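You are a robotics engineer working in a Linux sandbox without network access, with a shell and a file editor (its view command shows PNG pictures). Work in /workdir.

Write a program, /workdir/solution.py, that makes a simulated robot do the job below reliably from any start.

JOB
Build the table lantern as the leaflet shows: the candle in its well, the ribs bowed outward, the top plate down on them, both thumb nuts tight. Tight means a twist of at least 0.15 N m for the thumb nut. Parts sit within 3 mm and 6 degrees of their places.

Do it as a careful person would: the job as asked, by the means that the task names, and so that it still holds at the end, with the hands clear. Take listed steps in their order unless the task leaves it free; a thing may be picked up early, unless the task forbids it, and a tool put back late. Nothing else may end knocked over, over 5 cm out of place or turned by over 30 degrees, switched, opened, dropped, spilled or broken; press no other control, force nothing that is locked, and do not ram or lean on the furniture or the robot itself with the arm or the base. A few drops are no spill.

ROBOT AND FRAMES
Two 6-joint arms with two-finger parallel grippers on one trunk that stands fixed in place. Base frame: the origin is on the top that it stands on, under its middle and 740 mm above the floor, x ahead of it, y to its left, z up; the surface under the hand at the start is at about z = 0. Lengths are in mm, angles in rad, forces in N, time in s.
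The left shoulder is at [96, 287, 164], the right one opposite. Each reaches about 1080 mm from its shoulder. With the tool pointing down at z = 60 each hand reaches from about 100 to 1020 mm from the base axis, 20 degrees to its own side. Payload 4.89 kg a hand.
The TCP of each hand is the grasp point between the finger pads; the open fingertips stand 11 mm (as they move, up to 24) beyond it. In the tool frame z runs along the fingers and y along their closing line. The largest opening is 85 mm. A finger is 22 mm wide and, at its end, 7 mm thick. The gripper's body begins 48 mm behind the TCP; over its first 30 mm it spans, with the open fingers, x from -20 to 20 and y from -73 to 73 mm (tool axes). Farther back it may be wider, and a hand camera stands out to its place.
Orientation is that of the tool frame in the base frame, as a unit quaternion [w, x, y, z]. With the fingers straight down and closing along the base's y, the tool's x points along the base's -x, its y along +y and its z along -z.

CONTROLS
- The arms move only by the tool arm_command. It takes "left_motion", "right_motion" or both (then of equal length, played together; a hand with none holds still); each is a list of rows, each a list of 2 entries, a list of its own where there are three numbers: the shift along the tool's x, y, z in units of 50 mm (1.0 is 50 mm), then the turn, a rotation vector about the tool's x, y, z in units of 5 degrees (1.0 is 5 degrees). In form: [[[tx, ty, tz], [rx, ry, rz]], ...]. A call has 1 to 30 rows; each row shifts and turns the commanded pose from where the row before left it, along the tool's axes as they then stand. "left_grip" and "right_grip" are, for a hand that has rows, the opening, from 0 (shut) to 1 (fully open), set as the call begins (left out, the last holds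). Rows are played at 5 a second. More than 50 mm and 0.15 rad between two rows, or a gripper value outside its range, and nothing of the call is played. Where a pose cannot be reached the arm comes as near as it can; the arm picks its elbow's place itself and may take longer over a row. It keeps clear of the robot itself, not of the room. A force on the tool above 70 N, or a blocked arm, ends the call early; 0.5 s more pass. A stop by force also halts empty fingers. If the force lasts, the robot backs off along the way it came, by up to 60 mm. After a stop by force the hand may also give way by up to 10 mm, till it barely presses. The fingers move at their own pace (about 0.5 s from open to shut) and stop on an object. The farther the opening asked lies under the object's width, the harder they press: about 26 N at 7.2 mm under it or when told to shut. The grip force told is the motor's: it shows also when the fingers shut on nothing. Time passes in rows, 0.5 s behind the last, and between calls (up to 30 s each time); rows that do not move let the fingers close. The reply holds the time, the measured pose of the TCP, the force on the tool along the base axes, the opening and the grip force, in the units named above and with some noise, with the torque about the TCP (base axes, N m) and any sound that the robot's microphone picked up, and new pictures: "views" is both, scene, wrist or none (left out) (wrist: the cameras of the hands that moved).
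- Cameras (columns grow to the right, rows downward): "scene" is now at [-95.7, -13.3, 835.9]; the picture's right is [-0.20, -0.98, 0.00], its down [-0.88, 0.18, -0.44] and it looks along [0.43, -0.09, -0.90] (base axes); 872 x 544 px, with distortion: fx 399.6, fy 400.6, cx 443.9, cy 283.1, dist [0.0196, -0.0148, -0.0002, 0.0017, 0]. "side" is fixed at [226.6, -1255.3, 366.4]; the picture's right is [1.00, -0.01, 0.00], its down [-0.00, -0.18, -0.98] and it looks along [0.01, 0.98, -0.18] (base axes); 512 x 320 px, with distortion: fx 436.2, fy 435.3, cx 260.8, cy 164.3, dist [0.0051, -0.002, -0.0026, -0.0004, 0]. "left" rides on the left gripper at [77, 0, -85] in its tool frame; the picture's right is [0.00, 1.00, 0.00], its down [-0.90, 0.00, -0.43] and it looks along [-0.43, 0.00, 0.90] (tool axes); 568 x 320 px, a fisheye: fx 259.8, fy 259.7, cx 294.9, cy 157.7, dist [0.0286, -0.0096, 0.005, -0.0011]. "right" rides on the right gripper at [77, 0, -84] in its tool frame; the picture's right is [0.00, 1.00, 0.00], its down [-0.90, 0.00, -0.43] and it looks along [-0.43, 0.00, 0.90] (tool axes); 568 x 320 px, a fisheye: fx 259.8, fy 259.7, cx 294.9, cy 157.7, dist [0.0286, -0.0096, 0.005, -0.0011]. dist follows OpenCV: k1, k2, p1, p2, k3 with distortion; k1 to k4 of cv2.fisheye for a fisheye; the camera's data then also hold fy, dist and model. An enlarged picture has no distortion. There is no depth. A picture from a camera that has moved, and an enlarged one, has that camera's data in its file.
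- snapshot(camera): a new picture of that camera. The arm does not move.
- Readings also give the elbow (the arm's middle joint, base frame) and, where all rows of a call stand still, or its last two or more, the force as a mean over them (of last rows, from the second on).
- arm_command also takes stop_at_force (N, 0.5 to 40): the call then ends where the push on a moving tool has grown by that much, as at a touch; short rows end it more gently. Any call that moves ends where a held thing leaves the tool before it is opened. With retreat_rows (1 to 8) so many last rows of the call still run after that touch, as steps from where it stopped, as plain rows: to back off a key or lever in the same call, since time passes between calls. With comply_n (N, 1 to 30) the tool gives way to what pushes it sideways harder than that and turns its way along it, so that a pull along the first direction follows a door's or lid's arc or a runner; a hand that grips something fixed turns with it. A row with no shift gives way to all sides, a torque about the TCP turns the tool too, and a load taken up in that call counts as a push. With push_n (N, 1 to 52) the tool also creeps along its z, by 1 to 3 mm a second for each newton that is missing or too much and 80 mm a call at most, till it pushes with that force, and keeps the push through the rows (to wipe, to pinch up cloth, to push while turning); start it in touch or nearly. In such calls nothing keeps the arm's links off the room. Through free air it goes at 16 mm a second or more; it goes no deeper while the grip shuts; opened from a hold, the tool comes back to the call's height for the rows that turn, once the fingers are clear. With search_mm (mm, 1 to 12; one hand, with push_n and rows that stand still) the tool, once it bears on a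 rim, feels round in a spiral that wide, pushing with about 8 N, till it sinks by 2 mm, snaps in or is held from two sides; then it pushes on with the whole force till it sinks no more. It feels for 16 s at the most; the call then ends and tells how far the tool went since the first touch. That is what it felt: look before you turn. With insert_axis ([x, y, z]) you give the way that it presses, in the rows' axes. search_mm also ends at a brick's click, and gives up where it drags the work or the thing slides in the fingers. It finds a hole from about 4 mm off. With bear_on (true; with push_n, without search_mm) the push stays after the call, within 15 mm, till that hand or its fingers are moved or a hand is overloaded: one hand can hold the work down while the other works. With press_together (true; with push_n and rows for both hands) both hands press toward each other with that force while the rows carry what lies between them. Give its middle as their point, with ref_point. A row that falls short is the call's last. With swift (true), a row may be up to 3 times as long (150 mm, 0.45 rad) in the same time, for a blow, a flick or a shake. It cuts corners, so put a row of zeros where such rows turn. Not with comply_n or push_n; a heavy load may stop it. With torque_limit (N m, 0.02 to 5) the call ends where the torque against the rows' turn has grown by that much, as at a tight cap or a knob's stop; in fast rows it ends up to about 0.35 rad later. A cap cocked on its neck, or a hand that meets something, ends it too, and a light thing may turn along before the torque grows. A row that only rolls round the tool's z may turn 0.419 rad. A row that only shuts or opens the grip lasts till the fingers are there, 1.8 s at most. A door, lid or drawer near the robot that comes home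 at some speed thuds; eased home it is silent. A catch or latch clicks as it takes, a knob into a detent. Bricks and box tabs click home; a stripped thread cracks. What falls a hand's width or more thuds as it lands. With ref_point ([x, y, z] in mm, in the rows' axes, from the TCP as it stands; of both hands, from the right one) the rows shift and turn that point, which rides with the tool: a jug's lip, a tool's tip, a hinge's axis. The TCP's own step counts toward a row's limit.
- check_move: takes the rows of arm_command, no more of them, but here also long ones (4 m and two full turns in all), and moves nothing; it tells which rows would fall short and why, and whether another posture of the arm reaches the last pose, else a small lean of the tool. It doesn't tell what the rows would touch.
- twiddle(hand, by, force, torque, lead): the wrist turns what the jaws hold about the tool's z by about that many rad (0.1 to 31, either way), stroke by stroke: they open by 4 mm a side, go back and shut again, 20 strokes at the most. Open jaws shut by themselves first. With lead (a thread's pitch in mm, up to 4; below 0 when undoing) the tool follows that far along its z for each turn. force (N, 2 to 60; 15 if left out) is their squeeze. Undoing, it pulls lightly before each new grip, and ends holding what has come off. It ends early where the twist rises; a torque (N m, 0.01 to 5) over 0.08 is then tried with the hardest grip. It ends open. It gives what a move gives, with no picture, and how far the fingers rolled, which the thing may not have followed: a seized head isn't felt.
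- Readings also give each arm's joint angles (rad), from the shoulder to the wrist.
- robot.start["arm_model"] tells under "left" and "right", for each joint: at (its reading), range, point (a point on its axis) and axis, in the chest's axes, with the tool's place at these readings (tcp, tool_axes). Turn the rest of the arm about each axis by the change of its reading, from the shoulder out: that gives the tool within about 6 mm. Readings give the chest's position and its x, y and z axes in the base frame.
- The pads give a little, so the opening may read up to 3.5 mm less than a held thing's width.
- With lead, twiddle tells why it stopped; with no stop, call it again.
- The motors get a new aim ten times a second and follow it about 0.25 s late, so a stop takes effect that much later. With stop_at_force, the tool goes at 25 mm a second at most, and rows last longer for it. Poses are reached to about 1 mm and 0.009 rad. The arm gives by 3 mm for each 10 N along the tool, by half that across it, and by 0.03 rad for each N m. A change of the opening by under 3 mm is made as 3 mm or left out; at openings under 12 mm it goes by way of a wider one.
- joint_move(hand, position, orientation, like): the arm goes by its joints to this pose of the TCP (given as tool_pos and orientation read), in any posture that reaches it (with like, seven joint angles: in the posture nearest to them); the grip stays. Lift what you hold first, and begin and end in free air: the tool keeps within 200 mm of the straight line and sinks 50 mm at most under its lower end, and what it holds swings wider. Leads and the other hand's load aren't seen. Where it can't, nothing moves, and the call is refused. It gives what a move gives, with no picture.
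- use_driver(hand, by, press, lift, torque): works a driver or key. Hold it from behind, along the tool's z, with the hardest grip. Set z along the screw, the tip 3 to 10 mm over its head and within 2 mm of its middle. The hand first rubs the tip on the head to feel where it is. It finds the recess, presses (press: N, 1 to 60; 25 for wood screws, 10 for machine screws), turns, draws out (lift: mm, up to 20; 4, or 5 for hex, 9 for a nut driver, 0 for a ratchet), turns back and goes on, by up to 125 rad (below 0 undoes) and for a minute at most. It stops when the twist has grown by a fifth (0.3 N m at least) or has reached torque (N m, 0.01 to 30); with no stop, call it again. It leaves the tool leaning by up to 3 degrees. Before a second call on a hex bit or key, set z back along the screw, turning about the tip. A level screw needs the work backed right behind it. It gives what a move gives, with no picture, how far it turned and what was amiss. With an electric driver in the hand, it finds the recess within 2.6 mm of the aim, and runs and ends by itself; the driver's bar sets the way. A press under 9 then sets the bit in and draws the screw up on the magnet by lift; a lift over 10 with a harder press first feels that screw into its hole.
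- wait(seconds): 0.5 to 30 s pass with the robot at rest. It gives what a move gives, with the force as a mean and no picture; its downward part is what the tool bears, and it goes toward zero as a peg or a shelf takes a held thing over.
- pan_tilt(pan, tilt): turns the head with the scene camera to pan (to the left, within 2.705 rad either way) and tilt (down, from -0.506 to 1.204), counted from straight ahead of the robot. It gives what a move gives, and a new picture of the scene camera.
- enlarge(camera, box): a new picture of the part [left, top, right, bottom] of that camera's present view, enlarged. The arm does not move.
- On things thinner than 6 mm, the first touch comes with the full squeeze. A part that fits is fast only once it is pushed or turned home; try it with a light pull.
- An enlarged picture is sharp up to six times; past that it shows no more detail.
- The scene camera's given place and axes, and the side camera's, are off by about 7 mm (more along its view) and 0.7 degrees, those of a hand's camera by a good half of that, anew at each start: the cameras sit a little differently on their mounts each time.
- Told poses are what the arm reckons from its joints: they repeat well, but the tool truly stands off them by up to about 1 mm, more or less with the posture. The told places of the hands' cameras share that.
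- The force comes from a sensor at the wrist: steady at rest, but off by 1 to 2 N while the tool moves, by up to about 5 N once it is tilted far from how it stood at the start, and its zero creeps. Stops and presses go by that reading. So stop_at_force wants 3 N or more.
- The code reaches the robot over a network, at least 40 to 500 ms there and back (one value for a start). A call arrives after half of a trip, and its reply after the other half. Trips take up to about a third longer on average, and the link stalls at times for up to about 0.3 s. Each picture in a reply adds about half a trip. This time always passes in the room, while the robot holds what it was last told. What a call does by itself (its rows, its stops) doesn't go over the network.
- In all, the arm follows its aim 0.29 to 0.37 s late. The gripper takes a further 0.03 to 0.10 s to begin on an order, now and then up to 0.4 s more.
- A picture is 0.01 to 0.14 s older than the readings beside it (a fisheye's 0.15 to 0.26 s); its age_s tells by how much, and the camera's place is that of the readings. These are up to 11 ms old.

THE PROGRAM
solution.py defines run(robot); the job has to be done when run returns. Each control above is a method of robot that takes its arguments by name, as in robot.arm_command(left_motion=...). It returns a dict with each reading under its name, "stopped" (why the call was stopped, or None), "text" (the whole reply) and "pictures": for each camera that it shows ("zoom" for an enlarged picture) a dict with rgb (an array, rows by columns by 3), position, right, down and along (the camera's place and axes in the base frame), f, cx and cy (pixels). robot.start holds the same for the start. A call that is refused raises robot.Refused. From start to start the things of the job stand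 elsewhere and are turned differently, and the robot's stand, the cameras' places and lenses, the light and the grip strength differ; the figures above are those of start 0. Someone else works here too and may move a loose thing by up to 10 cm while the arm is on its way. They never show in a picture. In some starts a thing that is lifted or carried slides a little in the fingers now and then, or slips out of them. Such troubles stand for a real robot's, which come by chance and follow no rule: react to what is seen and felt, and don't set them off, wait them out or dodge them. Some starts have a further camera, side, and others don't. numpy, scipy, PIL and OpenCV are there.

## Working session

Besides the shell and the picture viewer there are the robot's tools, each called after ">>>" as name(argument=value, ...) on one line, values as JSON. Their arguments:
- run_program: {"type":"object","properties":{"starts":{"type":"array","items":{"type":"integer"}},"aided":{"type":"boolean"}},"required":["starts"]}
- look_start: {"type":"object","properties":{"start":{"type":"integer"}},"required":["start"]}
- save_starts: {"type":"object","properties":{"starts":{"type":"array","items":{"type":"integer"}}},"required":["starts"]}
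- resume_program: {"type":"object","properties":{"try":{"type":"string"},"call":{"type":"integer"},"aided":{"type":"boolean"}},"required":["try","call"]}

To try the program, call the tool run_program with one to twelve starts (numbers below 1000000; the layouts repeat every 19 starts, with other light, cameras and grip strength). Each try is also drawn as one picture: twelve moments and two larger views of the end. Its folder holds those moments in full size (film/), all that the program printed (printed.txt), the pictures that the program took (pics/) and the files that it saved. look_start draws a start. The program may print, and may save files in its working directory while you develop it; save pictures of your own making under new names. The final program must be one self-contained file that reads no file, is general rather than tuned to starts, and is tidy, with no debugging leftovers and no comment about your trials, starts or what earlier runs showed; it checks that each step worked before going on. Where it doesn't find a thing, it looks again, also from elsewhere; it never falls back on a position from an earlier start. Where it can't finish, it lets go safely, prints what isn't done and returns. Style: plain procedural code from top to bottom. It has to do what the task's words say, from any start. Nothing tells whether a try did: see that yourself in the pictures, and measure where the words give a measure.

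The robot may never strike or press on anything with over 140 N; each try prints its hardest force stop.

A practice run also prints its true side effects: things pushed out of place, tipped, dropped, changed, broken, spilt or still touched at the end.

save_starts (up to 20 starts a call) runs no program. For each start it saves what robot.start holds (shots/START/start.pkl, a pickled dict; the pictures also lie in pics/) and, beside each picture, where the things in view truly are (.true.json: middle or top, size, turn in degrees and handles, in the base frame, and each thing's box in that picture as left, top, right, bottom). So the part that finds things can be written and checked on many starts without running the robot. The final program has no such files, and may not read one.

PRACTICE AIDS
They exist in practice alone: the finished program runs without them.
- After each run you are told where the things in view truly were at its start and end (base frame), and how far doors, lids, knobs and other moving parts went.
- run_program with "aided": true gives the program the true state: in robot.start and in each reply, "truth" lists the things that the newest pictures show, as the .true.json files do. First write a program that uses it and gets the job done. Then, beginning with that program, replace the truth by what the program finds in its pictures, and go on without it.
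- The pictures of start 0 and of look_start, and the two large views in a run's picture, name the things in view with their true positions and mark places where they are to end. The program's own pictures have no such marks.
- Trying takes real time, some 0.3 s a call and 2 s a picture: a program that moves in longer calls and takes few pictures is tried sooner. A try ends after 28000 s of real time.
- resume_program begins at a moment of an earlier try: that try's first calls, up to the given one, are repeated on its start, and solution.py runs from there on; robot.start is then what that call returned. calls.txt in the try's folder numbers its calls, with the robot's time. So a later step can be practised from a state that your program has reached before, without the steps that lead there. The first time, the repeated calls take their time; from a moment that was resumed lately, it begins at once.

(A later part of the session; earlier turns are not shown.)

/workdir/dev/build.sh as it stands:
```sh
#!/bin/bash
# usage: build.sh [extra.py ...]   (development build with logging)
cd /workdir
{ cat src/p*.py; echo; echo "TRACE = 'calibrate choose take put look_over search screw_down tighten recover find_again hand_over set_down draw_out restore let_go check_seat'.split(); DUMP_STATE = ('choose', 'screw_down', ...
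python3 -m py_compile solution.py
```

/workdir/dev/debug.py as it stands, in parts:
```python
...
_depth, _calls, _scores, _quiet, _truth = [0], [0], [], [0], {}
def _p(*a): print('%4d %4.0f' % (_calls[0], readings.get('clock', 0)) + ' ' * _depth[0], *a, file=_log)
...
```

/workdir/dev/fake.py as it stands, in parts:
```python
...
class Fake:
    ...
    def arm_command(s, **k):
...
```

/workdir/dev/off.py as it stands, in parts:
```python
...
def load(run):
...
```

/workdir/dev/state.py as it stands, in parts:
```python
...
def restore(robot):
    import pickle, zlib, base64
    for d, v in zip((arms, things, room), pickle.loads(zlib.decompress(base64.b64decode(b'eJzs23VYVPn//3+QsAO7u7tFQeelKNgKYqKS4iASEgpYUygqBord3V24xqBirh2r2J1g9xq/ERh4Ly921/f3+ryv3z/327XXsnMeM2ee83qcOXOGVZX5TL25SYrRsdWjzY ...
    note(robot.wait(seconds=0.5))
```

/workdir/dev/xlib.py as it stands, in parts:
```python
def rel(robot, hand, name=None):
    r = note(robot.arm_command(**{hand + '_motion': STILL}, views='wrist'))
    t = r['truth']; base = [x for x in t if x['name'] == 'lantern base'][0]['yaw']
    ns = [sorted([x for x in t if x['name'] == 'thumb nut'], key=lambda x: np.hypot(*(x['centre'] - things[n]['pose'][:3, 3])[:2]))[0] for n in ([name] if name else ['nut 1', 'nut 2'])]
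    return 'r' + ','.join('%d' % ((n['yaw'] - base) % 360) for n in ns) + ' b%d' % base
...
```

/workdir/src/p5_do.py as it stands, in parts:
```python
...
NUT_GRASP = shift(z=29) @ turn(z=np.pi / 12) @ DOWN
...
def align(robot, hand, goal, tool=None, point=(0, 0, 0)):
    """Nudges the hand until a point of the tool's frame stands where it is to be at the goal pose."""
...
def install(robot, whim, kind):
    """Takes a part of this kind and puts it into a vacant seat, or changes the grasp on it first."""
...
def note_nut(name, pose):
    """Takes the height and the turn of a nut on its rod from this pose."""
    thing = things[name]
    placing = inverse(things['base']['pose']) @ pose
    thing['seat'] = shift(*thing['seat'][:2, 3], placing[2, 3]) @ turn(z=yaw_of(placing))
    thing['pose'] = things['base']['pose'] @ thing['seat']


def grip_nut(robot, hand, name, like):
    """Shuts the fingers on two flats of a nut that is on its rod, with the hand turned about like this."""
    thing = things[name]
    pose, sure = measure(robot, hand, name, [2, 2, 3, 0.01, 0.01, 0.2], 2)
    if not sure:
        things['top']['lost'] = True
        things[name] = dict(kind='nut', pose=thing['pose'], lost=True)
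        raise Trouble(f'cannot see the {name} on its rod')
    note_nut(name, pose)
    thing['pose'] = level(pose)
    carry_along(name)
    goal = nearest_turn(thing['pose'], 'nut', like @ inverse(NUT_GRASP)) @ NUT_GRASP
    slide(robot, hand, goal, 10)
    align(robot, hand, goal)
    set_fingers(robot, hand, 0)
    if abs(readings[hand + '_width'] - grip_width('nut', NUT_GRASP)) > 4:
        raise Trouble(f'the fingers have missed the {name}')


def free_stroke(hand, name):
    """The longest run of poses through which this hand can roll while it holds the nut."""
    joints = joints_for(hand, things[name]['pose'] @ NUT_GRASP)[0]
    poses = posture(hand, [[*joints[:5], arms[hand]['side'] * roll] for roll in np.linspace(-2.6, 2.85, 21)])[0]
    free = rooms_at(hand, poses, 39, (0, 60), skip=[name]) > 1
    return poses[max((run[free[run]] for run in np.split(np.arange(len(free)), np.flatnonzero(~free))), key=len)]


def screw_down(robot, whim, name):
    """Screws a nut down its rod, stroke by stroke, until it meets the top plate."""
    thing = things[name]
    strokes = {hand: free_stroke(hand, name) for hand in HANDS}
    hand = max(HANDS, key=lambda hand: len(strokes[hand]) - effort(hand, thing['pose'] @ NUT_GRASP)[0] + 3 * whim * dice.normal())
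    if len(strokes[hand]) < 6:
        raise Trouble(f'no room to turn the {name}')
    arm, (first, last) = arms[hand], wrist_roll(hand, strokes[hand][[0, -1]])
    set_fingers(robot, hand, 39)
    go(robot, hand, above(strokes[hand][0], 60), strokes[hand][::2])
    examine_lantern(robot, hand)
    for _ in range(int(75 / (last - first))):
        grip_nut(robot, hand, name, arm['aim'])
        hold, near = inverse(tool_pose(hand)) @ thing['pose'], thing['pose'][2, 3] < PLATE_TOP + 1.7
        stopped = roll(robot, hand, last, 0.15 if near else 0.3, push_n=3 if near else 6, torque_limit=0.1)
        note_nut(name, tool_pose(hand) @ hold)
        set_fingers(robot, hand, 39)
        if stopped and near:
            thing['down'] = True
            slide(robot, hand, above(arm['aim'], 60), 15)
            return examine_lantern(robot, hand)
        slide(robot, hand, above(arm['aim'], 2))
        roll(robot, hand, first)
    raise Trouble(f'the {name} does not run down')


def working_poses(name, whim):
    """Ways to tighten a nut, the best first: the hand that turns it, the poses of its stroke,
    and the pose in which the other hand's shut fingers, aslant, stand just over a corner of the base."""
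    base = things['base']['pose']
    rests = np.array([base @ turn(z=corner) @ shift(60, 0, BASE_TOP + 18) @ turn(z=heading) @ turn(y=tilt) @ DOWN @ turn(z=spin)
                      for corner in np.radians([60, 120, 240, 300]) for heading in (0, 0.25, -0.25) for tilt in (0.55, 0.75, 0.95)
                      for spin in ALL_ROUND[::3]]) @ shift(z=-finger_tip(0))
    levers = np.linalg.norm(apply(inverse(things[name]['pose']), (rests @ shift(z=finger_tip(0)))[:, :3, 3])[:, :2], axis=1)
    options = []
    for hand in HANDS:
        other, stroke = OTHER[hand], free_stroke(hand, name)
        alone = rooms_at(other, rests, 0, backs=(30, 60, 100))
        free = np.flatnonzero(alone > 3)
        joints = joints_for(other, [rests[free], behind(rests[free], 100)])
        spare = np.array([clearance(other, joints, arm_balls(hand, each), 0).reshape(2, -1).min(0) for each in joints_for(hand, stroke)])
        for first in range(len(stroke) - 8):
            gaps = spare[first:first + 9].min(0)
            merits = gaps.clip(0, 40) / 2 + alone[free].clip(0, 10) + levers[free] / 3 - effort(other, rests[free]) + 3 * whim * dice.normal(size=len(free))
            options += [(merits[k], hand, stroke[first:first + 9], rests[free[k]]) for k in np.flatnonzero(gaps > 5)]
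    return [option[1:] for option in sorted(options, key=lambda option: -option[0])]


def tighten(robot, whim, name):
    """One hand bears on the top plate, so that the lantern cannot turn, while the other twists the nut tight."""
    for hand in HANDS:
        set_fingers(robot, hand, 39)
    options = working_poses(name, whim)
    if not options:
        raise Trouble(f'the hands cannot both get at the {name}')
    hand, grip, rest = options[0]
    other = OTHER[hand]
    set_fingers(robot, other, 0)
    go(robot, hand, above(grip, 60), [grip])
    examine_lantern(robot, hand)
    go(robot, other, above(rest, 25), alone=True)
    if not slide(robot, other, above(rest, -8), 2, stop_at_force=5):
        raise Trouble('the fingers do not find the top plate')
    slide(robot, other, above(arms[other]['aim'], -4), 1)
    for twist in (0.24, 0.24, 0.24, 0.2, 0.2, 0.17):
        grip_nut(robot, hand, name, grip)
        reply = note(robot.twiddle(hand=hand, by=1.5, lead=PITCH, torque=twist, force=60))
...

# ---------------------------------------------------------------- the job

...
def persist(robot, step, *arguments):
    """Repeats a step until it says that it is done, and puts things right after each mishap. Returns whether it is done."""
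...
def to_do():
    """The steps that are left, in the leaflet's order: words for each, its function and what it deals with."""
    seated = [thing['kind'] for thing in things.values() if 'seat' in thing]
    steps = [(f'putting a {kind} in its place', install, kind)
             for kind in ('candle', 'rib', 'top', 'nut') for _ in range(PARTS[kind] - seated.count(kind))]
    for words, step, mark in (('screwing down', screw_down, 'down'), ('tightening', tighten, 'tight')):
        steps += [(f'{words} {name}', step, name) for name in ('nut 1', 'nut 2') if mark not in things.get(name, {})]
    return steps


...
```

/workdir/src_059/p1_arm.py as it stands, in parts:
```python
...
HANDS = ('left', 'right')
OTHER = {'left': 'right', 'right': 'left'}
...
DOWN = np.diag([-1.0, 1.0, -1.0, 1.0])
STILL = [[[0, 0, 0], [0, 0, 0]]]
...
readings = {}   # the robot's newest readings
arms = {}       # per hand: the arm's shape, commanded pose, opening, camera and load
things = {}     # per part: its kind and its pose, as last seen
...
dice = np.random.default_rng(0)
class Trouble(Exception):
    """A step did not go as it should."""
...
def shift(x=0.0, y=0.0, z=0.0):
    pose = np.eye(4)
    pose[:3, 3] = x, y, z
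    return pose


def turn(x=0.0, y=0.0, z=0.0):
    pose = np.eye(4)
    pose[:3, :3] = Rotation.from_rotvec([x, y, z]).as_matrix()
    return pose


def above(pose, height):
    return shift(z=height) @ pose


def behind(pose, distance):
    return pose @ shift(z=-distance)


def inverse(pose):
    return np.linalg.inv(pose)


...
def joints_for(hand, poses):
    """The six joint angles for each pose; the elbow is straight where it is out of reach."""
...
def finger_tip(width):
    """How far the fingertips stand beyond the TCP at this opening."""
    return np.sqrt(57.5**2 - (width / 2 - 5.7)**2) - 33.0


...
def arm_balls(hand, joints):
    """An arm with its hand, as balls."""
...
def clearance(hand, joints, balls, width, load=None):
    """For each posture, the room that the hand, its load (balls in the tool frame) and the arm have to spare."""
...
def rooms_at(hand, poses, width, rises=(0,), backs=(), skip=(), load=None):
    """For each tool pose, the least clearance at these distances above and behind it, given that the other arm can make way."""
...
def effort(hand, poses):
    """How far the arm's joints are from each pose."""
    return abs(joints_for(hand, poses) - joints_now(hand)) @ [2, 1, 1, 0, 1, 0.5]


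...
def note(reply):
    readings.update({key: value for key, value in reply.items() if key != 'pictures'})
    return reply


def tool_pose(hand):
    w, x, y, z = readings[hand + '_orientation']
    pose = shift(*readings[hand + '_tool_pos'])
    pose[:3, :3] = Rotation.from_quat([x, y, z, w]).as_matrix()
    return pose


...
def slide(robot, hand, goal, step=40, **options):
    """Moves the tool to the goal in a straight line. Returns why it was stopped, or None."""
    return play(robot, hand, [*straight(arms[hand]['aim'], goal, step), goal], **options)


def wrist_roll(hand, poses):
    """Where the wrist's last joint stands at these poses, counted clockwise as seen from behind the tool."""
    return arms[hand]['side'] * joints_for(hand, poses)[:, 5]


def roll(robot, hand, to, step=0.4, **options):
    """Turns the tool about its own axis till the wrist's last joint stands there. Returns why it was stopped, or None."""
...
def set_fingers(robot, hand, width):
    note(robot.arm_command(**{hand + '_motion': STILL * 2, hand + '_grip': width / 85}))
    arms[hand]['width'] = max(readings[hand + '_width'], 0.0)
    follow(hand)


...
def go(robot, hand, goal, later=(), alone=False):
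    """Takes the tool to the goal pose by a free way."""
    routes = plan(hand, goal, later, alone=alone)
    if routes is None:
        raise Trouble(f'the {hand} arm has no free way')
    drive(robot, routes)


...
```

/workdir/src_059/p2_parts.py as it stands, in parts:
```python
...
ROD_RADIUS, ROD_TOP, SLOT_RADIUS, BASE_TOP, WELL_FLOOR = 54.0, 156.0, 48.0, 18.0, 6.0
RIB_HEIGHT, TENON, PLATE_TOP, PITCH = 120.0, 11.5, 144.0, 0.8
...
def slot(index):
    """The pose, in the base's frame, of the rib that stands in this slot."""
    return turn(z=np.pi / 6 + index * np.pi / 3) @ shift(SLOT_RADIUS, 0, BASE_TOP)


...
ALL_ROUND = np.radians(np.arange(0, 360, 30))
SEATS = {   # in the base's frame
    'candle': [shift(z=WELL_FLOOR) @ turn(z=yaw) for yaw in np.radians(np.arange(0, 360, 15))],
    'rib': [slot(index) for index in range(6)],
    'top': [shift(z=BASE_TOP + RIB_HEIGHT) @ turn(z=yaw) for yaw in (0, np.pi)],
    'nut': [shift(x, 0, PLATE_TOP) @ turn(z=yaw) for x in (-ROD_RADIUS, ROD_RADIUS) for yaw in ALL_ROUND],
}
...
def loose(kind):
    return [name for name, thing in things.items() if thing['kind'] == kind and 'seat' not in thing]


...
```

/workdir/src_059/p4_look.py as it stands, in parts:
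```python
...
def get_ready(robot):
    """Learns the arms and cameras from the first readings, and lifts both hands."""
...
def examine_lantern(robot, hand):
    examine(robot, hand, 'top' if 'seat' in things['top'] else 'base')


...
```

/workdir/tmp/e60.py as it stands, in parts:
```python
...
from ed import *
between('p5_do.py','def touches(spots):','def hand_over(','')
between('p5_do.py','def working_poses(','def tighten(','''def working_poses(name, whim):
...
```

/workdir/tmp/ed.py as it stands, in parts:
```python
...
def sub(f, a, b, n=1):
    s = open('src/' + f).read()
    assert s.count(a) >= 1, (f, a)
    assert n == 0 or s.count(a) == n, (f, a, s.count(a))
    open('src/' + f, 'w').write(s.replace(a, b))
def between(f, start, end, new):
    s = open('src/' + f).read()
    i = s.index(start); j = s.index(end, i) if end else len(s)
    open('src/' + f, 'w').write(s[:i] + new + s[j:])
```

```bash
cd /workdir; python3 - <<'E'
import pickle,glob,numpy as np,collections
for r in ('059','060','061'):
    L=pickle.load(open(glob.glob(f'runs/{r}*')[0]+'/log.pkl','rb')); last=None
    for k in sorted(L['truth']):
        t=L['truth'][k]
        s=[(x['name'].split()[-1],x['centre'][2],*x['foot_top_z'],x['tilt']) for x in t if x['name'] in ('thumb nut','top plate','lantern base','lantern rib')]
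        s=sorted(set(s))
        if s!=last and len(s)>=4: print(r,k,' '.join('%s %d %d %d t%d|'%x for x in s))
        if len(s)>=4: last=s
E
```

```text
059 673 base 78 0 156 t0| nut 151 144 159 t0| nut 152 144 159 t0| plate 162 138 186 t0| rib 75 6 143 t0| rib 75 6 144 t0| rib 75 7 144 t0|
059 685 base 78 0 156 t0| nut 151 144 159 t0| plate 162 138 186 t0| rib 75 6 143 t0| rib 75 6 144 t0|
059 688 base 78 0 156 t0| nut 151 144 159 t0| plate 162 138 186 t0| rib 75 6 143 t0|
059 691 base 78 0 156 t0| nut 151 144 159 t0| plate 162 138 186 t0| rib 75 6 143 t0| rib 75 6 144 t0| rib 75 7 144 t0|
059 696 base 78 0 156 t0| nut 151 144 159 t0| plate 162 138 186 t0| rib 75 6 143 t0| rib 75 7 144 t0|
059 698 base 78 0 156 t0| nut 151 144 159 t0| plate 162 138 186 t0| rib 75 6 143 t0| rib 75 6 144 t0|
059 700 base 78 0 156 t0| nut 151 144 159 t0| plate 162 138 186 t0| rib 75 6 143 t0|
059 704 base 78 0 156 t0| nut 151 144 159 t0| plate 162 138 186 t0| rib 75 6 143 t0| rib 75 6 144 t0|
059 706 base 78 0 156 t0| nut 151 144 159 t0| plate 162 138 186 t0| rib 75 6 143 t0| rib 75 7 144 t0|
059 713 base 78 0 156 t0| nut 151 144 159 t0| plate 162 138 186 t0| rib 75 6 143 t0|
059 721 base 78 0 156 t0| nut 151 144 159 t0| plate 162 138 186 t0| rib 75 6 143 t0| rib 75 6 144 t0|
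059 722 base 78 0 156 t0| nut 151 144 159 t0| plate 162 137 186 t0| rib 75 6 143 t0| rib 75 6 144 t0| rib 75 7 144 t0|
060 673 base 78 0 156 t0| nut 151 144 159 t0| nut 152 144 159 t0| plate 162 138 186 t0| rib 75 6 143 t0| rib 75 6 144 t0| rib 75 7 144 t0|
060 685 base 78 0 156 t0| nut 151 144 159 t0| plate 162 138 186 t0| rib 75 6 143 t0|
060 728 base 78 0 156 t0| nut 151 144 159 t0| nut 152 144 159 t0| plate 162 138 186 t0| rib 75 6 143 t0| rib 75 6 144 t0| rib 75 7 144 t0|
060 729 base 78 0 156 t0| nut 151 144 159 t0| plate 162 138 186 t0| rib 75 6 143 t0| rib 75 7 144 t0|
060 730 base 78 0 156 t0| nut 151 144 159 t0| plate 162 138 186 t0| rib 75 6 143 t0| rib 75 6 144 t0|
060 731 base 78 0 156 t0| nut 151 144 159 t0| plate 162 138 186 t0| rib 75 6 143 t0| rib 75 6 144 t0| rib 75 7 144 t0|
060 736 base 78 0 156 t0| nut 151 144 159 t0| plate 162 138 186 t0| rib 75 6 143 t0| rib 75 7 144 t0|
060 739 base 78 0 156 t0| nut 151 144 159 t0| plate 162 138 186 t0| rib 75 6 143 t0| rib 75 6 144 t0|
060 758 base 78 0 156 t0| nut 151 144 159 t0| plate 162 138 186 t0| rib 75 6 143 t0|
060 759 base 78 0 156 t0| nut 151 144 159 t0| plate 162 138 186 t0| rib 75 6 143 t0| rib 75 7 144 t0|
060 760 base 78 0 156 t0| nut 151 144 159 t0| plate 162 138 186 t0| rib 75 6 143 t0| rib 75 6 144 t0|
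060 769 base 78 0 156 t0| nut 151 144 159 t0| plate 162 138 186 t0| rib 75 6 143 t0| rib 75 6 144 t0| rib 75 7 144 t0|
060 770 base 78 0 156 t0| nut 151 144 159 t0| plate 162 138 186 t0| rib 75 6 143 t0| rib 75 6 144 t0|
060 790 base 78 0 156 t0| nut 151 144 159 t0| plate 162 138 186 t0| rib 75 6 143 t0|
060 791 base 78 0 156 t0| nut 151 144 159 t0| plate 162 138 186 t0| rib 75 6 143 t0| rib 75 6 144 t0|
060 823 base 78 0 156 t0| nut 151 144 159 t0| plate 162 138 186 t0| rib 75 6 143 t0|
060 824 base 78 0 156 t0| nut 151 144 159 t0| plate 162 138 186 t0| rib 75 6 143 t0| rib 75 6 144 t0|
060 825 base 78 0 156 t0| nut 151 144 159 t0| nut 152 144 159 t0| plate 162 137 186 t0| rib 75 6 143 t0| rib 75 6 144 t0| rib 75 7 144 t0|
060 826 base 78 0 156 t0| nut 151 144 159 t0| plate 162 137 186 t0| rib 75 6 143 t0| rib 75 6 144 t0| rib 75 7 144 t0|
060 827 base 78 0 156 t0| nut 151 144 159 t0| plate 162 137 186 t0| rib 75 6 143 t0| rib 75 6 144 t0|
060 828 base 78 0 156 t0| nut 151 144 159 t0| plate 162 138 186 t0| rib 75 6 143 t0|
060 834 base 78 0 156 t0| nut 151 144 159 t0| plate 162 138 186 t0| rib 75 6 143 t0| rib 75 6 144 t0|
060 855 base 78 0 156 t0| nut 151 144 159 t0| plate 162 138 186 t0| rib 75 6 143 t0|
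060 856 base 78 0 156 t0| nut 151 144 159 t0| plate 162 137 186 t0| rib 75 6 143 t0| rib 75 6 144 t0|
060 865 base 78 0 156 t0| nut 151 144 159 t0| plate 162 138 186 t0| rib 75 6 143 t0| rib 75 6 144 t0|
060 867 base 78 0 156 t0| nut 151 144 159 t0| plate 162 138 186 t0| rib 75 6 143 t0|
060 868 base 78 0 156 t0| nut 151 144 159 t0| plate 162 137 186 t0| rib 75 6 143 t0| rib 75 6 144 t0|
060 869 base 78 0 156 t0| nut 151 144 159 t0| plate 162 138 186 t0| rib 75 6 143 t0| rib 75 6 144 t0|
060 899 base 78 0 156 t0| nut 151 144 159 t0| plate 162 138 186 t0| rib 75 6 143 t0| rib 75 6 144 t0| rib 75 7 144 t0|
060 923 base 78 0 156 t0| nut 151 144 159 t0| plate 162 138 186 t0| rib 75 6 143 t0|
060 964 base 78 0 156 t0| nut 151 144 159 t0| plate 162 138 186 t0| rib 75 6 143 t0| rib 75 7 144 t0|
060 965 base 78 0 156 t0| nut 151 144 159 t0| plate 162 138 186 t0| rib 75 6 143 t0| rib 75 6 144 t0| rib 75 7 144 t0|
060 966 base 78 0 156 t0| nut 151 144 159 t0| plate 162 138 186 t0| rib 75 6 143 t0| rib 75 6 144 t0|
060 967 base 78 0 156 t0| nut 151 144 159 t0| plate 162 138 186 t0| rib 75 6 143 t0|
060 980 base 78 0 156 t0| nut 151 144 159 t0| plate 162 138 186 t0| rib 75 6 143 t0| rib 75 7 144 t0|
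060 984 base 78 0 156 t0| nut 151 144 159 t0| plate 162 138 186 t0| rib 75 6 143 t0|
060 997 base 78 0 156 t0| nut 151 144 159 t0| plate 162 137 186 t0| rib 75 6 143 t0| rib 75 6 144 t0|
060 1000 base 78 0 156 t0| nut 151 144 159 t0| plate 162 138 186 t0| rib 75 6 143 t0|
060 1011 base 78 0 156 t0| nut 151 144 159 t0| plate 162 137 186 t0| rib 75 6 143 t0| rib 75 7 144 t0|
060 1019 base 78 0 156 t0| nut 151 144 159 t0| plate 162 137 186 t0| rib 75 6 143 t0|
060 1020 base 78 0 156 t0| nut 151 144 159 t0| plate 162 138 186 t0| rib 75 6 143 t0|
060 1030 base 78 0 156 t0| nut 151 144 159 t0| plate 162 137 186 t0| rib 75 6 143 t0| rib 75 6 144 t0|
060 1033 base 78 0 156 t0| nut 151 144 159 t0| plate 162 137 186 t0| rib 75 6 143 t0| rib 75 7 144 t0|
061 673 base 78 0 156 t0| nut 151 144 159 t0| nut 152 144 159 t0| plate 162 138 186 t0| rib 75 6 143 t0| rib 75 6 144 t0| rib 75 7 144 t0|
061 685 base 78 0 156 t0| nut 151 144 159 t0| plate 162 138 186 t0| rib 75 6 143 t0|
061 694 base 78 0 156 t0| nut 151 144 159 t0| nut 152 144 159 t0| plate 162 138 186 t0| rib 75 6 143 t0| rib 75 6 144 t0| rib 75 7 144 t0|
061 695 base 78 0 156 t0| nut 151 144 159 t0| plate 162 138 186 t0| rib 75 6 143 t0|
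061 729 base 78 0 156 t0| nut 151 144 159 t0| plate 162 138 186 t0| rib 75 6 143 t0| rib 75 6 144 t0|
061 761 base 78 0 156 t0| nut 151 144 159 t0| plate 162 138 186 t0| rib 75 6 143 t0|
061 763 base 78 0 156 t0| nut 151 144 159 t0| plate 162 138 186 t0| rib 75 6 143 t0| rib 75 6 144 t0|
061 766 base 78 0 156 t0| nut 151 144 159 t0| plate 162 138 186 t0| rib 75 6 143 t0|
061 767 base 78 0 156 t0| nut 151 144 159 t0| plate 162 138 186 t0| rib 75 6 143 t0| rib 75 6 144 t0|
061 794 base 78 0 156 t0| nut 151 144 159 t0| plate 162 138 186 t0| rib 75 6 143 t0|
061 795 base 78 0 156 t0| nut 151 144 159 t0| plate 162 138 186 t0| rib 75 6 143 t0| rib 75 6 144 t0|
061 796 base 78 0 156 t0| nut 151 144 159 t0| nut 152 144 159 t0| plate 162 138 186 t0| rib 75 6 143 t0| rib 75 6 144 t0| rib 75 7 144 t0|
061 797 base 78 0 156 t0| nut 151 144 159 t0| plate 162 138 186 t0| rib 75 6 143 t0| rib 75 6 144 t0|
061 799 base 78 0 156 t0| nut 151 144 159 t0| plate 162 138 186 t0| rib 75 6 143 t0| rib 75 6 144 t0| rib 75 7 144 t0|
061 800 base 78 0 156 t0| nut 151 144 159 t0| plate 162 138 186 t0| rib 75 6 143 t0| rib 75 6 144 t0|
061 826 base 78 0 156 t0| nut 151 144 159 t0| plate 162 138 186 t0| rib 75 6 143 t0|
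061 827 base 78 0 156 t0| nut 151 144 159 t0| plate 162 138 186 t0| rib 75 6 143 t0| rib 75 6 144 t0|
061 828 base 78 0 156 t0| nut 151 144 159 t0| nut 152 144 159 t0| plate 162 138 186 t0| rib 75 6 143 t0| rib 75 6 144 t0| rib 75 7 144 t0|
061 829 base 78 0 156 t0| nut 151 144 159 t0| plate 162 138 186 t0| rib 75 6 143 t0| rib 75 6 144 t0|
061 831 base 78 0 156 t0| nut 151 144 159 t0| plate 162 138 186 t0| rib 75 6 143 t0|
061 838 base 78 0 156 t0| nut 151 144 159 t0| plate 162 138 186 t0| rib 75 6 143 t0| rib 75 6 144 t0|
061 858 base 78 0 156 t0| nut 151 144 159 t0| plate 162 138 186 t0| rib 75 6 143 t0|
061 859 base 78 0 156 t0| nut 151 144 159 t0| plate 162 138 186 t0| rib 75 6 143 t0| rib 75 6 144 t0|
061 860 base 78 0 156 t0| nut 151 144 159 t0| nut 152 144 159 t0| plate 162 137 186 t0| rib 75 6 143 t0| rib 75 6 144 t0| rib 75 7 144 t0|
061 861 base 78 0 156 t0| nut 151 144 159 t0| plate 162 137 186 t0| rib 75 6 143 t0| rib 75 6 144 t0|
061 863 base 78 0 156 t0| nut 151 144 159 t0| plate 162 138 186 t0| rib 75 6 143 t0| rib 75 6 144 t0|
061 864 base 78 0 156 t0| nut 151 144 159 t0| plate 162 137 186 t0| rib 75 6 143 t0|
061 873 base 78 0 156 t0| nut 151 144 159 t0| plate 162 137 186 t0| rib 75 6 143 t0| rib 75 6 144 t0|
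061 901 base 78 0 156 t0| nut 151 144 159 t0| plate 162 137 186 t0| rib 75 6 143 t0|
061 909 base 78 0 156 t0| nut 151 144 159 t0| plate 162 138 186 t0| rib 75 6 143 t0|
061 910 base 78 0 156 t0| nut 151 144 159 t0| plate 162 137 186 t0| rib 75 6 143 t0|
061 911 base 78 0 156 t0| nut 151 144 159 t0| plate 162 138 186 t0| rib 75 6 143 t0|
061 915 base 78 0 156 t0| nut 151 144 159 t0| plate 162 137 186 t0| rib 75 6 143 t0|
061 943 base 78 0 156 t0| nut 151 144 159 t0| plate 162 138 186 t0| rib 75 6 143 t0|
061 944 base 78 0 156 t0| nut 151 144 159 t0| plate 162 137 186 t0| rib 75 6 143 t0|
061 945 base 78 0 156 t0| nut 151 144 159 t0| plate 162 138 186 t0| rib 75 6 143 t0|
061 949 base 78 0 156 t0| nut 151 144 159 t0| plate 162 137 186 t0| rib 75 6 143 t0|
061 974 base 78 0 156 t0| nut 151 144 159 t0| plate 162 138 186 t0| rib 75 6 143 t0|
061 975 base 78 0 156 t0| nut 151 144 159 t0| plate 162 137 186 t0| rib 75 6 143 t0|
061 976 base 78 0 156 t0| nut 151 144 159 t0| plate 162 138 186 t0| rib 75 6 143 t0|
061 980 base 78 0 156 t0| nut 151 144 159 t0| plate 162 137 186 t0| rib 75 6 143 t0|
061 1007 base 78 0 156 t0| nut 151 144 159 t0| plate 162 138 186 t0| rib 75 6 143 t0|
061 1008 base 78 0 156 t0| nut 151 144 159 t0| plate 162 137 186 t0| rib 75 6 143 t0|
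061 1009 base 78 0 156 t0| nut 151 144 159 t0| plate 162 138 186 t0| rib 75 6 143 t0|
061 1013 base 78 0 156 t0| nut 151 144 159 t0| plate 162 137 186 t0| rib 75 6 143 t0|
061 1035 base 78 0 156 t0| nut 151 144 159 t0| plate 162 137 186 t0| rib 75 6 143 t0| rib 75 6 144 t0|
```

```bash
cd /workdir; cat > tmp/e61.py <<'E'
import sys; sys.path.insert(0,'tmp')
from ed import *
f='p5_do.py'
sub(f,'''def grip_nut(robot, hand, name, like):
    """Shuts the fingers on two flats of a nut that is on its rod, with the hand turned about like this."""''','''def grip_nut(robot, hand, name, like, lower=0):
    """Shuts the fingers on two flats of a nut that is on its rod, with the hand turned about like this."""''')
sub(f,"like @ inverse(NUT_GRASP)) @ NUT_GRASP\n","like @ inverse(NUT_GRASP)) @ above(NUT_GRASP, -lower)\n")
sub(f,"""    align(robot, hand, goal)
    set_fingers(robot, hand, 0)
    if abs(""","""    align(robot, hand, above(goal, 0 * lower))
    set_fingers(robot, hand, 0)
    if abs(""")
sub(f,"    align(robot, hand, above(goal, 0 * lower))\n","    align(robot, hand, goal)\n")
sub(f,"""        stopped = roll(robot, hand, last, 0.15 if near else 0.3, push_n=3 if near else 6, torque_limit=0.1)
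""","""        before = wrist_roll(hand, tool_pose(hand))[0]
        stopped = roll(robot, hand, last, 0.15 if near else 0.3, push_n=3 if near else 6, torque_limit=0.1)
        thing['turned'] = thing.get('turned', 0) + wrist_roll(hand, tool_pose(hand))[0] - before
""")
between(f,'def working_poses(','# ---------------------------------------------------------------- the job','''def working_poses(name, whim):
    """The best way to tighten a nut: the hand that turns it, the poses of its stroke, and the pose
    (in the base's frame) in which the other hand's shut fingers, aslant, stand just over a corner of the base."""
    tips = np.array([turn(z=corner) @ shift(60, 0, BASE_TOP + 18) @ turn(z=heading) @ turn(y=tilt) @ DOWN @ turn(z=spin)
                     for corner in np.radians([60, 120, 240, 300]) for heading in (0, 0.25, -0.25) for tilt in (0.55, 0.75, 0.95)
                     for spin in ALL_ROUND[::3]])
    levers, rests = np.linalg.norm(tips[:, :2, 3] - things[name]['seat'][:2, 3], axis=1), behind(tips, finger_tip(0))
    poses, options = things['base']['pose'] @ rests, []
    for hand in HANDS:
        other, stroke = OTHER[hand], free_stroke(hand, name)
        alone = rooms_at(other, poses, 0, backs=(30, 60, 100))
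        free = np.flatnonzero(alone > 3)
        joints = joints_for(other, [poses[free], behind(poses[free], 100)])
        spare = np.array([clearance(other, joints, arm_balls(hand, each), 0).reshape(2, -1).min(0) for each in joints_for(hand, stroke)])
        merits = alone[free].clip(0, 10) + levers[free] / 3 - effort(other, poses[free]) + 5 * whim * dice.normal(size=len(free))
        for first in range(len(stroke) - 8):
            gaps = spare[first:first + 9].min(0)
            options += [(merits[k] + min(gaps[k], 40) / 2, hand, stroke[first:first + 9], rests[free[k]]) for k in np.flatnonzero(gaps > 5)]
    if not options:
        raise Trouble(f'the hands cannot both get at the {name}')
    return max(options, key=lambda option: option[0])[1:]


def draw_in(robot, hand, name, like):
    """Gives the nut a further quarter turn, while the fingertips press the top plate down next to it so that it cannot catch."""
    arm = arms[hand]
    grip_nut(robot, hand, name, like, 5)
    start, nudges = arm['aim'].copy(), 3 * [[[0, 0, 0], [0, 0, 1]]]
    for rows in (10 * STILL, 6 * (nudges + 2 * STILL)):
        note(robot.arm_command(**{hand + '_motion': rows}, push_n=50, bear_on=True))
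    arm['aim'] = tool_pose(hand)
    slide(robot, hand, above(arm['aim'], 1))
    set_fingers(robot, hand, 39)
    slide(robot, hand, above(start, 60), 15)
    examine_lantern(robot, hand)


def twist_tight(robot, hand, name, like):
    """Twists the nut until it withstands well over the torque that counts as tight."""
    for twist in (0.24, 0.24, 0.24, 0.2, 0.2, 0.17):
        grip_nut(robot, hand, name, like)
        reply = note(robot.twiddle(hand=hand, by=1.5, lead=PITCH, torque=twist, force=60))
        arms[hand].update(aim=tool_pose(hand), width=readings[hand + '_width'])
        set_fingers(robot, hand, 39)
        slide(robot, hand, above(arms[hand]['aim'], 60), 15)
        if 'rose to the torque asked for' in reply['text'].lower() + (reply['stopped'] or ''):
            return
    raise Trouble(f'the {name} does not get tight')


def tighten(robot, whim, name):
    """One hand bears on the base, so that the lantern cannot turn, while the other tightens the nut."""
    thing = things[name]
    for hand in HANDS:
        set_fingers(robot, hand, 39)
    hand, stroke, rest = working_poses(name, whim)
    other = OTHER[hand]
    set_fingers(robot, other, 0)
    go(robot, hand, above(stroke[0], 60), stroke[::2])
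    go(robot, other, behind(things['base']['pose'] @ rest, 100), [things['base']['pose'] @ rest], alone=True)
    examine_lantern(robot, hand)
    rest = things['base']['pose'] @ rest
    slide(robot, other, rest, 15)
    try:
        if not slide(robot, other, above(rest, -19), 2, stop_at_force=5):
            raise Trouble('the fingers do not find the base')
        slide(robot, other, above(arms[other]['aim'], -9), 1)
        if 'drawn in' not in thing:
            draw_in(robot, hand, name, stroke[1])
            thing['drawn in'] = True
        twist_tight(robot, hand, name, stroke[1])
        thing['tight'] = True
    finally:
        slide(robot, other, above(arms[other]['aim'], 16), 4)
        slide(robot, other, behind(arms[other]['aim'], 100), 20)


''')
sub(f,"""    for words, step, mark in (('screwing down', screw_down, 'down'), ('tightening', tighten, 'tight')):
        steps += [(f'{words} {name}', step, name) for name in ('nut 1', 'nut 2') if mark not in things.get(name, {})]
""","""    nuts = sorted(('nut 1', 'nut 2'), key=lambda name: things.get(name, {}).get('turned', 0))   # the one that lags is first
    for words, step, mark in (('screwing down', screw_down, 'down'), ('tightening', tighten, 'tight')):
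        steps += [(f'{words} {name}', step, name) for name in nuts if mark not in things.get(name, {})]
""")
E
python3 tmp/e61.py; cat > dev/x26.py <<'E'

_draw_in, _twist_tight = draw_in, twist_tight
def draw_in(robot, hand, *a):
    print('before', rel(robot, hand), readings[OTHER[hand] + '_ft_force']); _draw_in(robot, hand, *a); print('drawn', rel(robot, hand), readings[OTHER[hand] + '_ft_force'])
def twist_tight(robot, hand, *a):
    _twist_tight(robot, hand, *a); print('tight', rel(robot, hand), readings[OTHER[hand] + '_ft_force'])
def run(robot):
    restore(robot)
    for h in HANDS: arms[h]['aim'] = tool_pose(h)
    going = True
    while going and to_do(): going = persist(robot, make_headway, len(to_do()))
    persist(robot, clear_away)
E
python3 dev/mkstate.py 046_start159 682; sed -i "s/'calibrate choose/'draw_in twist_tight calibrate choose/" dev/build.sh; dev/build.sh dev/state.py dev/xlib.py dev/x26.py
```

```text
states at [39, 52, 102, 108, 128, 133, 154, 171, 186, 200, 226, 253, 279, 305, 332, 357, 382, 411, 423, 439, 465, 477, 495, 512, 516, 520, 535, 561, 618, 682, 699, 721] end 743
```

>>> resume_program(try="046_start159", call=682, aided=true)

```text
start 159: the program ran to its end; ended at 1481 s after 68 calls; force stops 0; side effects: none; picture: runs/062_start159/film.png
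truly, at the start (base frame, mm): lantern base middle [272.0, 78.0, 78.0], turned -34.0 degrees; electric candle middle [563.0, 390.0, 35.0], turned -177.0 degrees; lantern rib middle [320.0, 226.0, 75.0], turned 90.0 degrees; lantern rib middle [365.0, 226.0, 75.0], turned 90.0 degrees; lantern rib middle [410.0, 226.0, 75.0], turned 90.0 degrees; lantern rib middle [320.0, -127.0, 75.0], turned -90.0 degrees; lantern rib middle [365.0, -127.0, 75.0], turned -90.0 degrees; lantern rib middle [410.0, -127.0, 75.0], turned -90.0 degrees; top plate middle [464.0, -337.0, 24.0], turned -52.0 degrees; thumb nut middle [358.0, 322.0, 8.0], turned 111.0 degrees; thumb nut middle [420.0, 328.0, 8.0], turned 50.0 degrees; leaflet middle [605.0, 56.0, 133.0], turned -87.0 degrees; axle cap middle [390.0, -470.0, 9.0], turned -90.0 degrees
truly, at the end (base frame, mm): lantern base middle [274.0, 80.0, 78.0], turned -35.0 degrees; electric candle middle [274.0, 80.0, 41.0], turned 127.0 degrees; lantern rib middle [305.0, 125.0, 75.0], turned 55.0 degrees; lantern rib middle [250.0, 129.0, 75.0], turned 115.0 degrees; lantern rib middle [328.0, 76.0, 75.0], turned -5.0 degrees; lantern rib middle [242.0, 35.0, 75.0], turned -125.0 degrees; lantern rib middle [219.0, 85.0, 75.0], turned 175.0 degrees; lantern rib middle [297.0, 31.0, 75.0], turned -64.0 degrees; top plate middle [273.0, 80.0, 162.0], turned -35.0 degrees; thumb nut middle [229.0, 111.0, 151.0], turned 156.0 degrees; thumb nut middle [318.0, 50.0, 151.0], turned -43.0 degrees; leaflet middle [605.0, 56.0, 133.0], turned -87.0 degrees
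before r198,14 b-34 [-4.3, -3.4, 28.5]
drawn r198,14 b-34 [-3.8, -3.7, 27.7]
tight r192,14 b-34 [-3.9, -3.1, 29.0]
before r192,14 b-34 [2.2, -1.6, 22.7]
drawn r191,10 b-35 [2.5, -0.3, 22.3]
tight r191,352 b-35 [3.1, -0.5, 22.4]
```

```bash
cd /workdir; cat runs/062_start159/log.txt | cut -c1-200 | head -24; sed -n 696,706p runs/062_start159/calls.txt | cut -c1-200
```

```text
 682    0 restore 
 683 1326 tighten  0 nut 1
 690 1343  fit#0 top 0.98 (272.6 79.3 138.1|145.7 t0.0) [0.92 0.07 0.1 ] [-0.02  0.02 -0.11]
 692 1348  play right {'stop_at_force': 5} (343.1 108.9 42.5|11.7 t42.9) short [0.29 0.23 7.65] F [0.3, 0.1, 1.4] w 0.0 stopped in row 9 (right hand): the force on the tool changed by as much as was a
 693 1351  draw_in  left nut 1 (228.7 109.2 173.2|-85.9 t0.0)
 695 1352   fit#1 nut 0.96 (228.3 110.1 144.4|43.8 t0.0) [ 0.49 -0.    0.08] [-0.    0.02  1.72]
 695 1352   fit#2 nut 0.96 (228.3 110.1 144.4|44.0 t0.0) [ 0.48 -0.09  0.09] [ 0.01  0.02 -8.05]
 695 1352   fit#3 nut 0.96 (228.3 110.1 144.4|73.6 t0.0) [ 0.46 -0.17  0.1 ] [ 0.    0.01 11.53]
 703 1372   fit#4 top 0.94 (273.2 79.6 137.7|145.7 t0.0) [-0.2  -0.07 -0.39] [ 0.04  0.03 -0.09]
 704 1374  twist_tight  left nut 1 (228.7 109.2 173.2|-85.9 t0.0)
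 705 1374   fit#5 nut 0.95 (229.0 110.4 144.0|43.6 t0.0) [ 0.51 -0.04 -0.02] [ 0.01  0.   -0.11]
 705 1374   fit#6 nut 0.95 (229.0 110.4 144.0|43.8 t0.0) [ 0.5  -0.13 -0.03] [ 0.    0.01 -9.85]
 705 1374   fit#7 nut 0.95 (229.0 110.4 144.0|73.3 t0.0) [ 0.47 -0.21 -0.02] [ 0.   -0.    9.66]
 709 1378   twiddle {'hand': 'left', 'by': 1.5, 'lead': 0.8, 'torque': 0.24, 'force': 60} [228.4, 110.7, 173.3] roll 2.126 F [0.7, -0.2, 0.4] [-3.9, -2.8, 28.6] T 0.03 0.1 fingers rolled: 0.0|strokes:
 714 1398 tighten  0 nut 2
 721 1416  fit#8 top 0.96 (273.1 80.0 137.9|145.5 t0.0) [0.36 0.23 0.16] [ 0.01 -0.04 -0.18]
 723 1421  play right {'stop_at_force': 5} (206.3 43.5 42.6|-140.4 t42.7) short [ 0.03 -0.08  7.98] F [2.1, 1.1, 1.0] w 0.0 stopped in row 8 (right hand): the force on the tool changed by as much as w
 724 1424  draw_in  left nut 2 (318.1 49.5 173.0|-84.5 t0.0)
 726 1425   fit#9 nut 0.96 (318.0 49.9 144.2|39.5 t0.0) [0.6  0.18 0.07] [ 0.02  0.03 -0.01]
 726 1425   fit#10 nut 0.96 (318.0 49.9 144.2|39.7 t0.0) [0.62 0.07 0.08] [ 0.02  0.03 -9.81]
 726 1425   fit#11 nut 0.96 (318.0 49.9 144.2|69.3 t0.0) [ 0.63 -0.03  0.08] [0.02 0.02 9.78]
 735 1447   fit#12 top 0.93 (274.0 80.1 137.9|145.2 t0.0) [-0.7   0.02 -0.03] [ 0.01 -0.04 -0.31]
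 736 1448  twist_tight  left nut 2 (318.1 49.5 173.0|-84.5 t0.0)
 737 1448   fit#13 nut 0.86 (318.7 49.9 144.0|35.2 t0.0) [ 0.66  0.29 -0.14] [ 0.01  0.02 -3.99]
696 1354.4 s arm_command
697 1356.0 s arm_command
698 1358.7 s arm_command
699 1365.4 s arm_command
700 1366.5 s arm_command
701 1368.3 s arm_command
702 1372.4 s arm_command
703 1372.5 s enlarge
704 1373.5 s arm_command
705 1373.6 s enlarge
706 1375.5 s arm_command
```

```bash
cd /workdir; cat > tmp/e62.py <<'E'
import sys; sys.path.insert(0,'tmp')
from ed import *
f='p5_do.py'
sub(f,'''def grip_nut(robot, hand, name, like, lower=0):
    """Shuts the fingers on two flats of a nut that is on its rod, with the hand turned about like this."""''','''def grip_nut(robot, hand, name, like, low=False):
    """Shuts the fingers on two flats of a nut that is on its rod, with the hand turned about like this.
    In a low grip the fingertips touch the top plate."""''')
sub(f,"like @ inverse(NUT_GRASP)) @ above(NUT_GRASP, -lower)\n","like @ inverse(NUT_GRASP)) @ NUT_GRASP\n")
sub(f,"""    align(robot, hand, goal)
    set_fingers(robot, hand, 0)
""","""    align(robot, hand, goal)
    if low:
        set_fingers(robot, hand, 30)
        slide(robot, hand, above(arms[hand]['aim'], -7.5), 2)
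    set_fingers(robot, hand, 0)
""")
sub(f,"grip_nut(robot, hand, name, like, 5)","grip_nut(robot, hand, name, like, low=True)")
E
python3 tmp/e62.py; cat >> dev/x26.py <<'E'
_note = note
def note(r):
    if _depth[0] >= 2 and 'left_ft_force' in r and r['left_gripper_force'] > 5 and r['left_width'] > 10: _p('   z %.1f F %.0f T %.2f w %.1f roll %.2f' % (r['left_tool_pos'][2], r['left_ft_force'][2], r['left_wrist_torque'][2], r['left_width'], r['left_joint angles'][-1]))
    return _note(r)
E
dev/build.sh dev/state.py dev/xlib.py dev/x26.py
```

```text
(no output)
```

>>> resume_program(try="046_start159", call=682, aided=true)

```text
start 159: the program ran to its end; ended at 1486 s after 70 calls; force stops 0; side effects: none; picture: runs/063_start159/film.png
truly, at the start (base frame, mm): lantern base middle [272.0, 78.0, 78.0], turned -34.0 degrees; electric candle middle [563.0, 390.0, 35.0], turned -177.0 degrees; lantern rib middle [320.0, 226.0, 75.0], turned 90.0 degrees; lantern rib middle [365.0, 226.0, 75.0], turned 90.0 degrees; lantern rib middle [410.0, 226.0, 75.0], turned 90.0 degrees; lantern rib middle [320.0, -127.0, 75.0], turned -90.0 degrees; lantern rib middle [365.0, -127.0, 75.0], turned -90.0 degrees; lantern rib middle [410.0, -127.0, 75.0], turned -90.0 degrees; top plate middle [464.0, -337.0, 24.0], turned -52.0 degrees; thumb nut middle [358.0, 322.0, 8.0], turned 111.0 degrees; thumb nut middle [420.0, 328.0, 8.0], turned 50.0 degrees; leaflet middle [605.0, 56.0, 133.0], turned -87.0 degrees; axle cap middle [390.0, -470.0, 9.0], turned -90.0 degrees
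truly, at the end (base frame, mm): lantern base middle [273.0, 80.0, 78.0], turned -34.0 degrees; electric candle middle [274.0, 80.0, 41.0], turned 128.0 degrees; lantern rib middle [304.0, 125.0, 75.0], turned 55.0 degrees; lantern rib middle [250.0, 129.0, 75.0], turned 116.0 degrees; lantern rib middle [328.0, 76.0, 75.0], turned -5.0 degrees; lantern rib middle [242.0, 35.0, 75.0], turned -125.0 degrees; lantern rib middle [219.0, 84.0, 75.0], turned 176.0 degrees; lantern rib middle [297.0, 31.0, 75.0], turned -64.0 degrees; top plate middle [273.0, 80.0, 162.0], turned -34.0 degrees; thumb nut middle [229.0, 111.0, 151.0], turned 159.0 degrees; thumb nut middle [318.0, 50.0, 151.0], turned -40.0 degrees; leaflet middle [605.0, 56.0, 133.0], turned -87.0 degrees
before r198,14 b-34 [-4.6, -3.3, 28.8]
drawn r198,14 b-34 [-3.8, -3.3, 29.7]
tight r193,14 b-34 [-3.9, -2.9, 28.8]
before r193,14 b-34 [1.8, -2.1, 22.1]
drawn r194,9 b-35 [2.5, -1.2, 22.2]
tight r193,354 b-34 [3.6, -1.4, 22.5]
```

```bash
cd /workdir; grep " z 1\|twiddle\|end;" runs/063_start159/log.txt | cut -c1-260
```

```text
 699 1357      z 167.7 F 6 T -0.06 w 25.0 roll 2.23
 700 1358      z 167.7 F 48 T 0.03 w 25.0 roll 2.23
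 701 1361      z 167.6 F 52 T 0.46 w 25.3 roll 0.68
 702 1368      z 167.6 F 49 T 0.50 w 25.3 roll 0.67
 709 1378      z 173.3 F 1 T 0.02 w 25.3 roll 2.23
 710 1380   twiddle {'hand': 'left', 'by': 1.5, 'lead': 0.8, 'torque': 0.24, 'force': 60} [228.5, 110.1, 173.6] roll 2.121 F [0.8, -0.5, 0.4] [-4.2, -3.1, 28.5] T 0.03 0.0 fingers rolled: 0.0|strokes: 2|stopped: the twist at the wrist rose to the torque asked 
 731 1435      z 167.6 F 7 T 0.02 w 25.0 roll 2.15
 732 1436      z 167.5 F 52 T 0.02 w 25.0 roll 2.14
 733 1439      z 167.4 F 50 T 0.33 w 25.6 roll 0.58
 734 1445      z 167.4 F 45 T 0.24 w 25.6 roll 0.58
 741 1456      z 173.6 F 0 T 0.04 w 25.3 roll 2.57
 742 1457   twiddle {'hand': 'left', 'by': 1.5, 'lead': 0.8, 'torque': 0.24, 'force': 60} [318.0, 49.5, 173.8] roll 2.313 F [1.4, -0.3, 0.7] [3.8, -1.2, 22.7] T 0.03 0.0 fingers rolled: 0.0|strokes: 2|stopped: the twist at the wrist rose to the torque asked fo
 752 1486 end; real 523 cpu 8 MB 114
```

```bash
cd /workdir; cat > dev/x27.py <<'E'

def run(robot):
    get_ready(robot); persist(robot, survey)
    SEATS['rib'] = [slot(k) for k in (1, 2, 3, 4)]; SEATS['nut'] = SEATS['nut'][12:]
    def one(robot, whim, kind, left):
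        install(robot, whim, kind); return len(loose(kind)) < left
    for kind in ['rib'] * 4 + ['top', 'nut']: persist(robot, one, kind, len(loose(kind)))
    name = [n for n in ('nut 1', 'nut 2') if 'seat' in things[n]][0]; thing = things[name]
    def state(hand):
        t = note(robot.arm_command(**{hand + '_motion': STILL}, views='wrist'))['truth']; b = [x for x in t if x['name'] == 'lantern base'][0]
        n = [x for x in t if x['name'] == 'thumb nut' and x['centre'][2] > 130][0]; p = [x for x in t if x['name'] == 'top plate'][0]
        ax = np.array([np.cos(np.radians(b['yaw'])), np.sin(np.radians(b['yaw']))])
        return '%s r%d z%d/%d b%d p%d t%d' % ('AB'[int((np.array(n['centre'][:2]) - b['centre'][:2]) @ ax > 0)], (n['yaw'] - b['yaw']) % 360, n['foot_top_z'][0], n['centre'][2], b['yaw'], p['foot_top_z'][0], p['tilt'])
    hand = max(HANDS, key=lambda hand: len(free_stroke(hand, name)) - effort(hand, thing['pose'] @ NUT_GRASP)[0]); stroke = free_stroke(hand, name)
    arm, (first, last) = arms[hand], wrist_roll(hand, stroke[[0, -1]])
    set_fingers(robot, hand, 39); go(robot, hand, above(stroke[0], 60), stroke[::2]); examine_lantern(robot, hand)
    print('put', state(hand)); total = 0; stops = 0
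    while total < 4200 and stops < 3:
        grip_nut(robot, hand, name, arm['aim'])
        hold, near = inverse(tool_pose(hand)) @ thing['pose'], total > 1750
        before = wrist_roll(hand, tool_pose(hand))[0]
        stopped = roll(robot, hand, last, 0.15 if near else 0.3, push_n=3 if near else 6, torque_limit=0.1)
        total += np.degrees(wrist_roll(hand, tool_pose(hand))[0] - before); stops += bool(stopped)
        note_nut(name, tool_pose(hand) @ hold); set_fingers(robot, hand, 39)
        if near: print('%d' % total, state(hand), 'STOP' if stopped else '')
        slide(robot, hand, above(arm['aim'], 2)); roll(robot, hand, first)
E
dev/build.sh dev/x27.py
```

```text
(no output)
```

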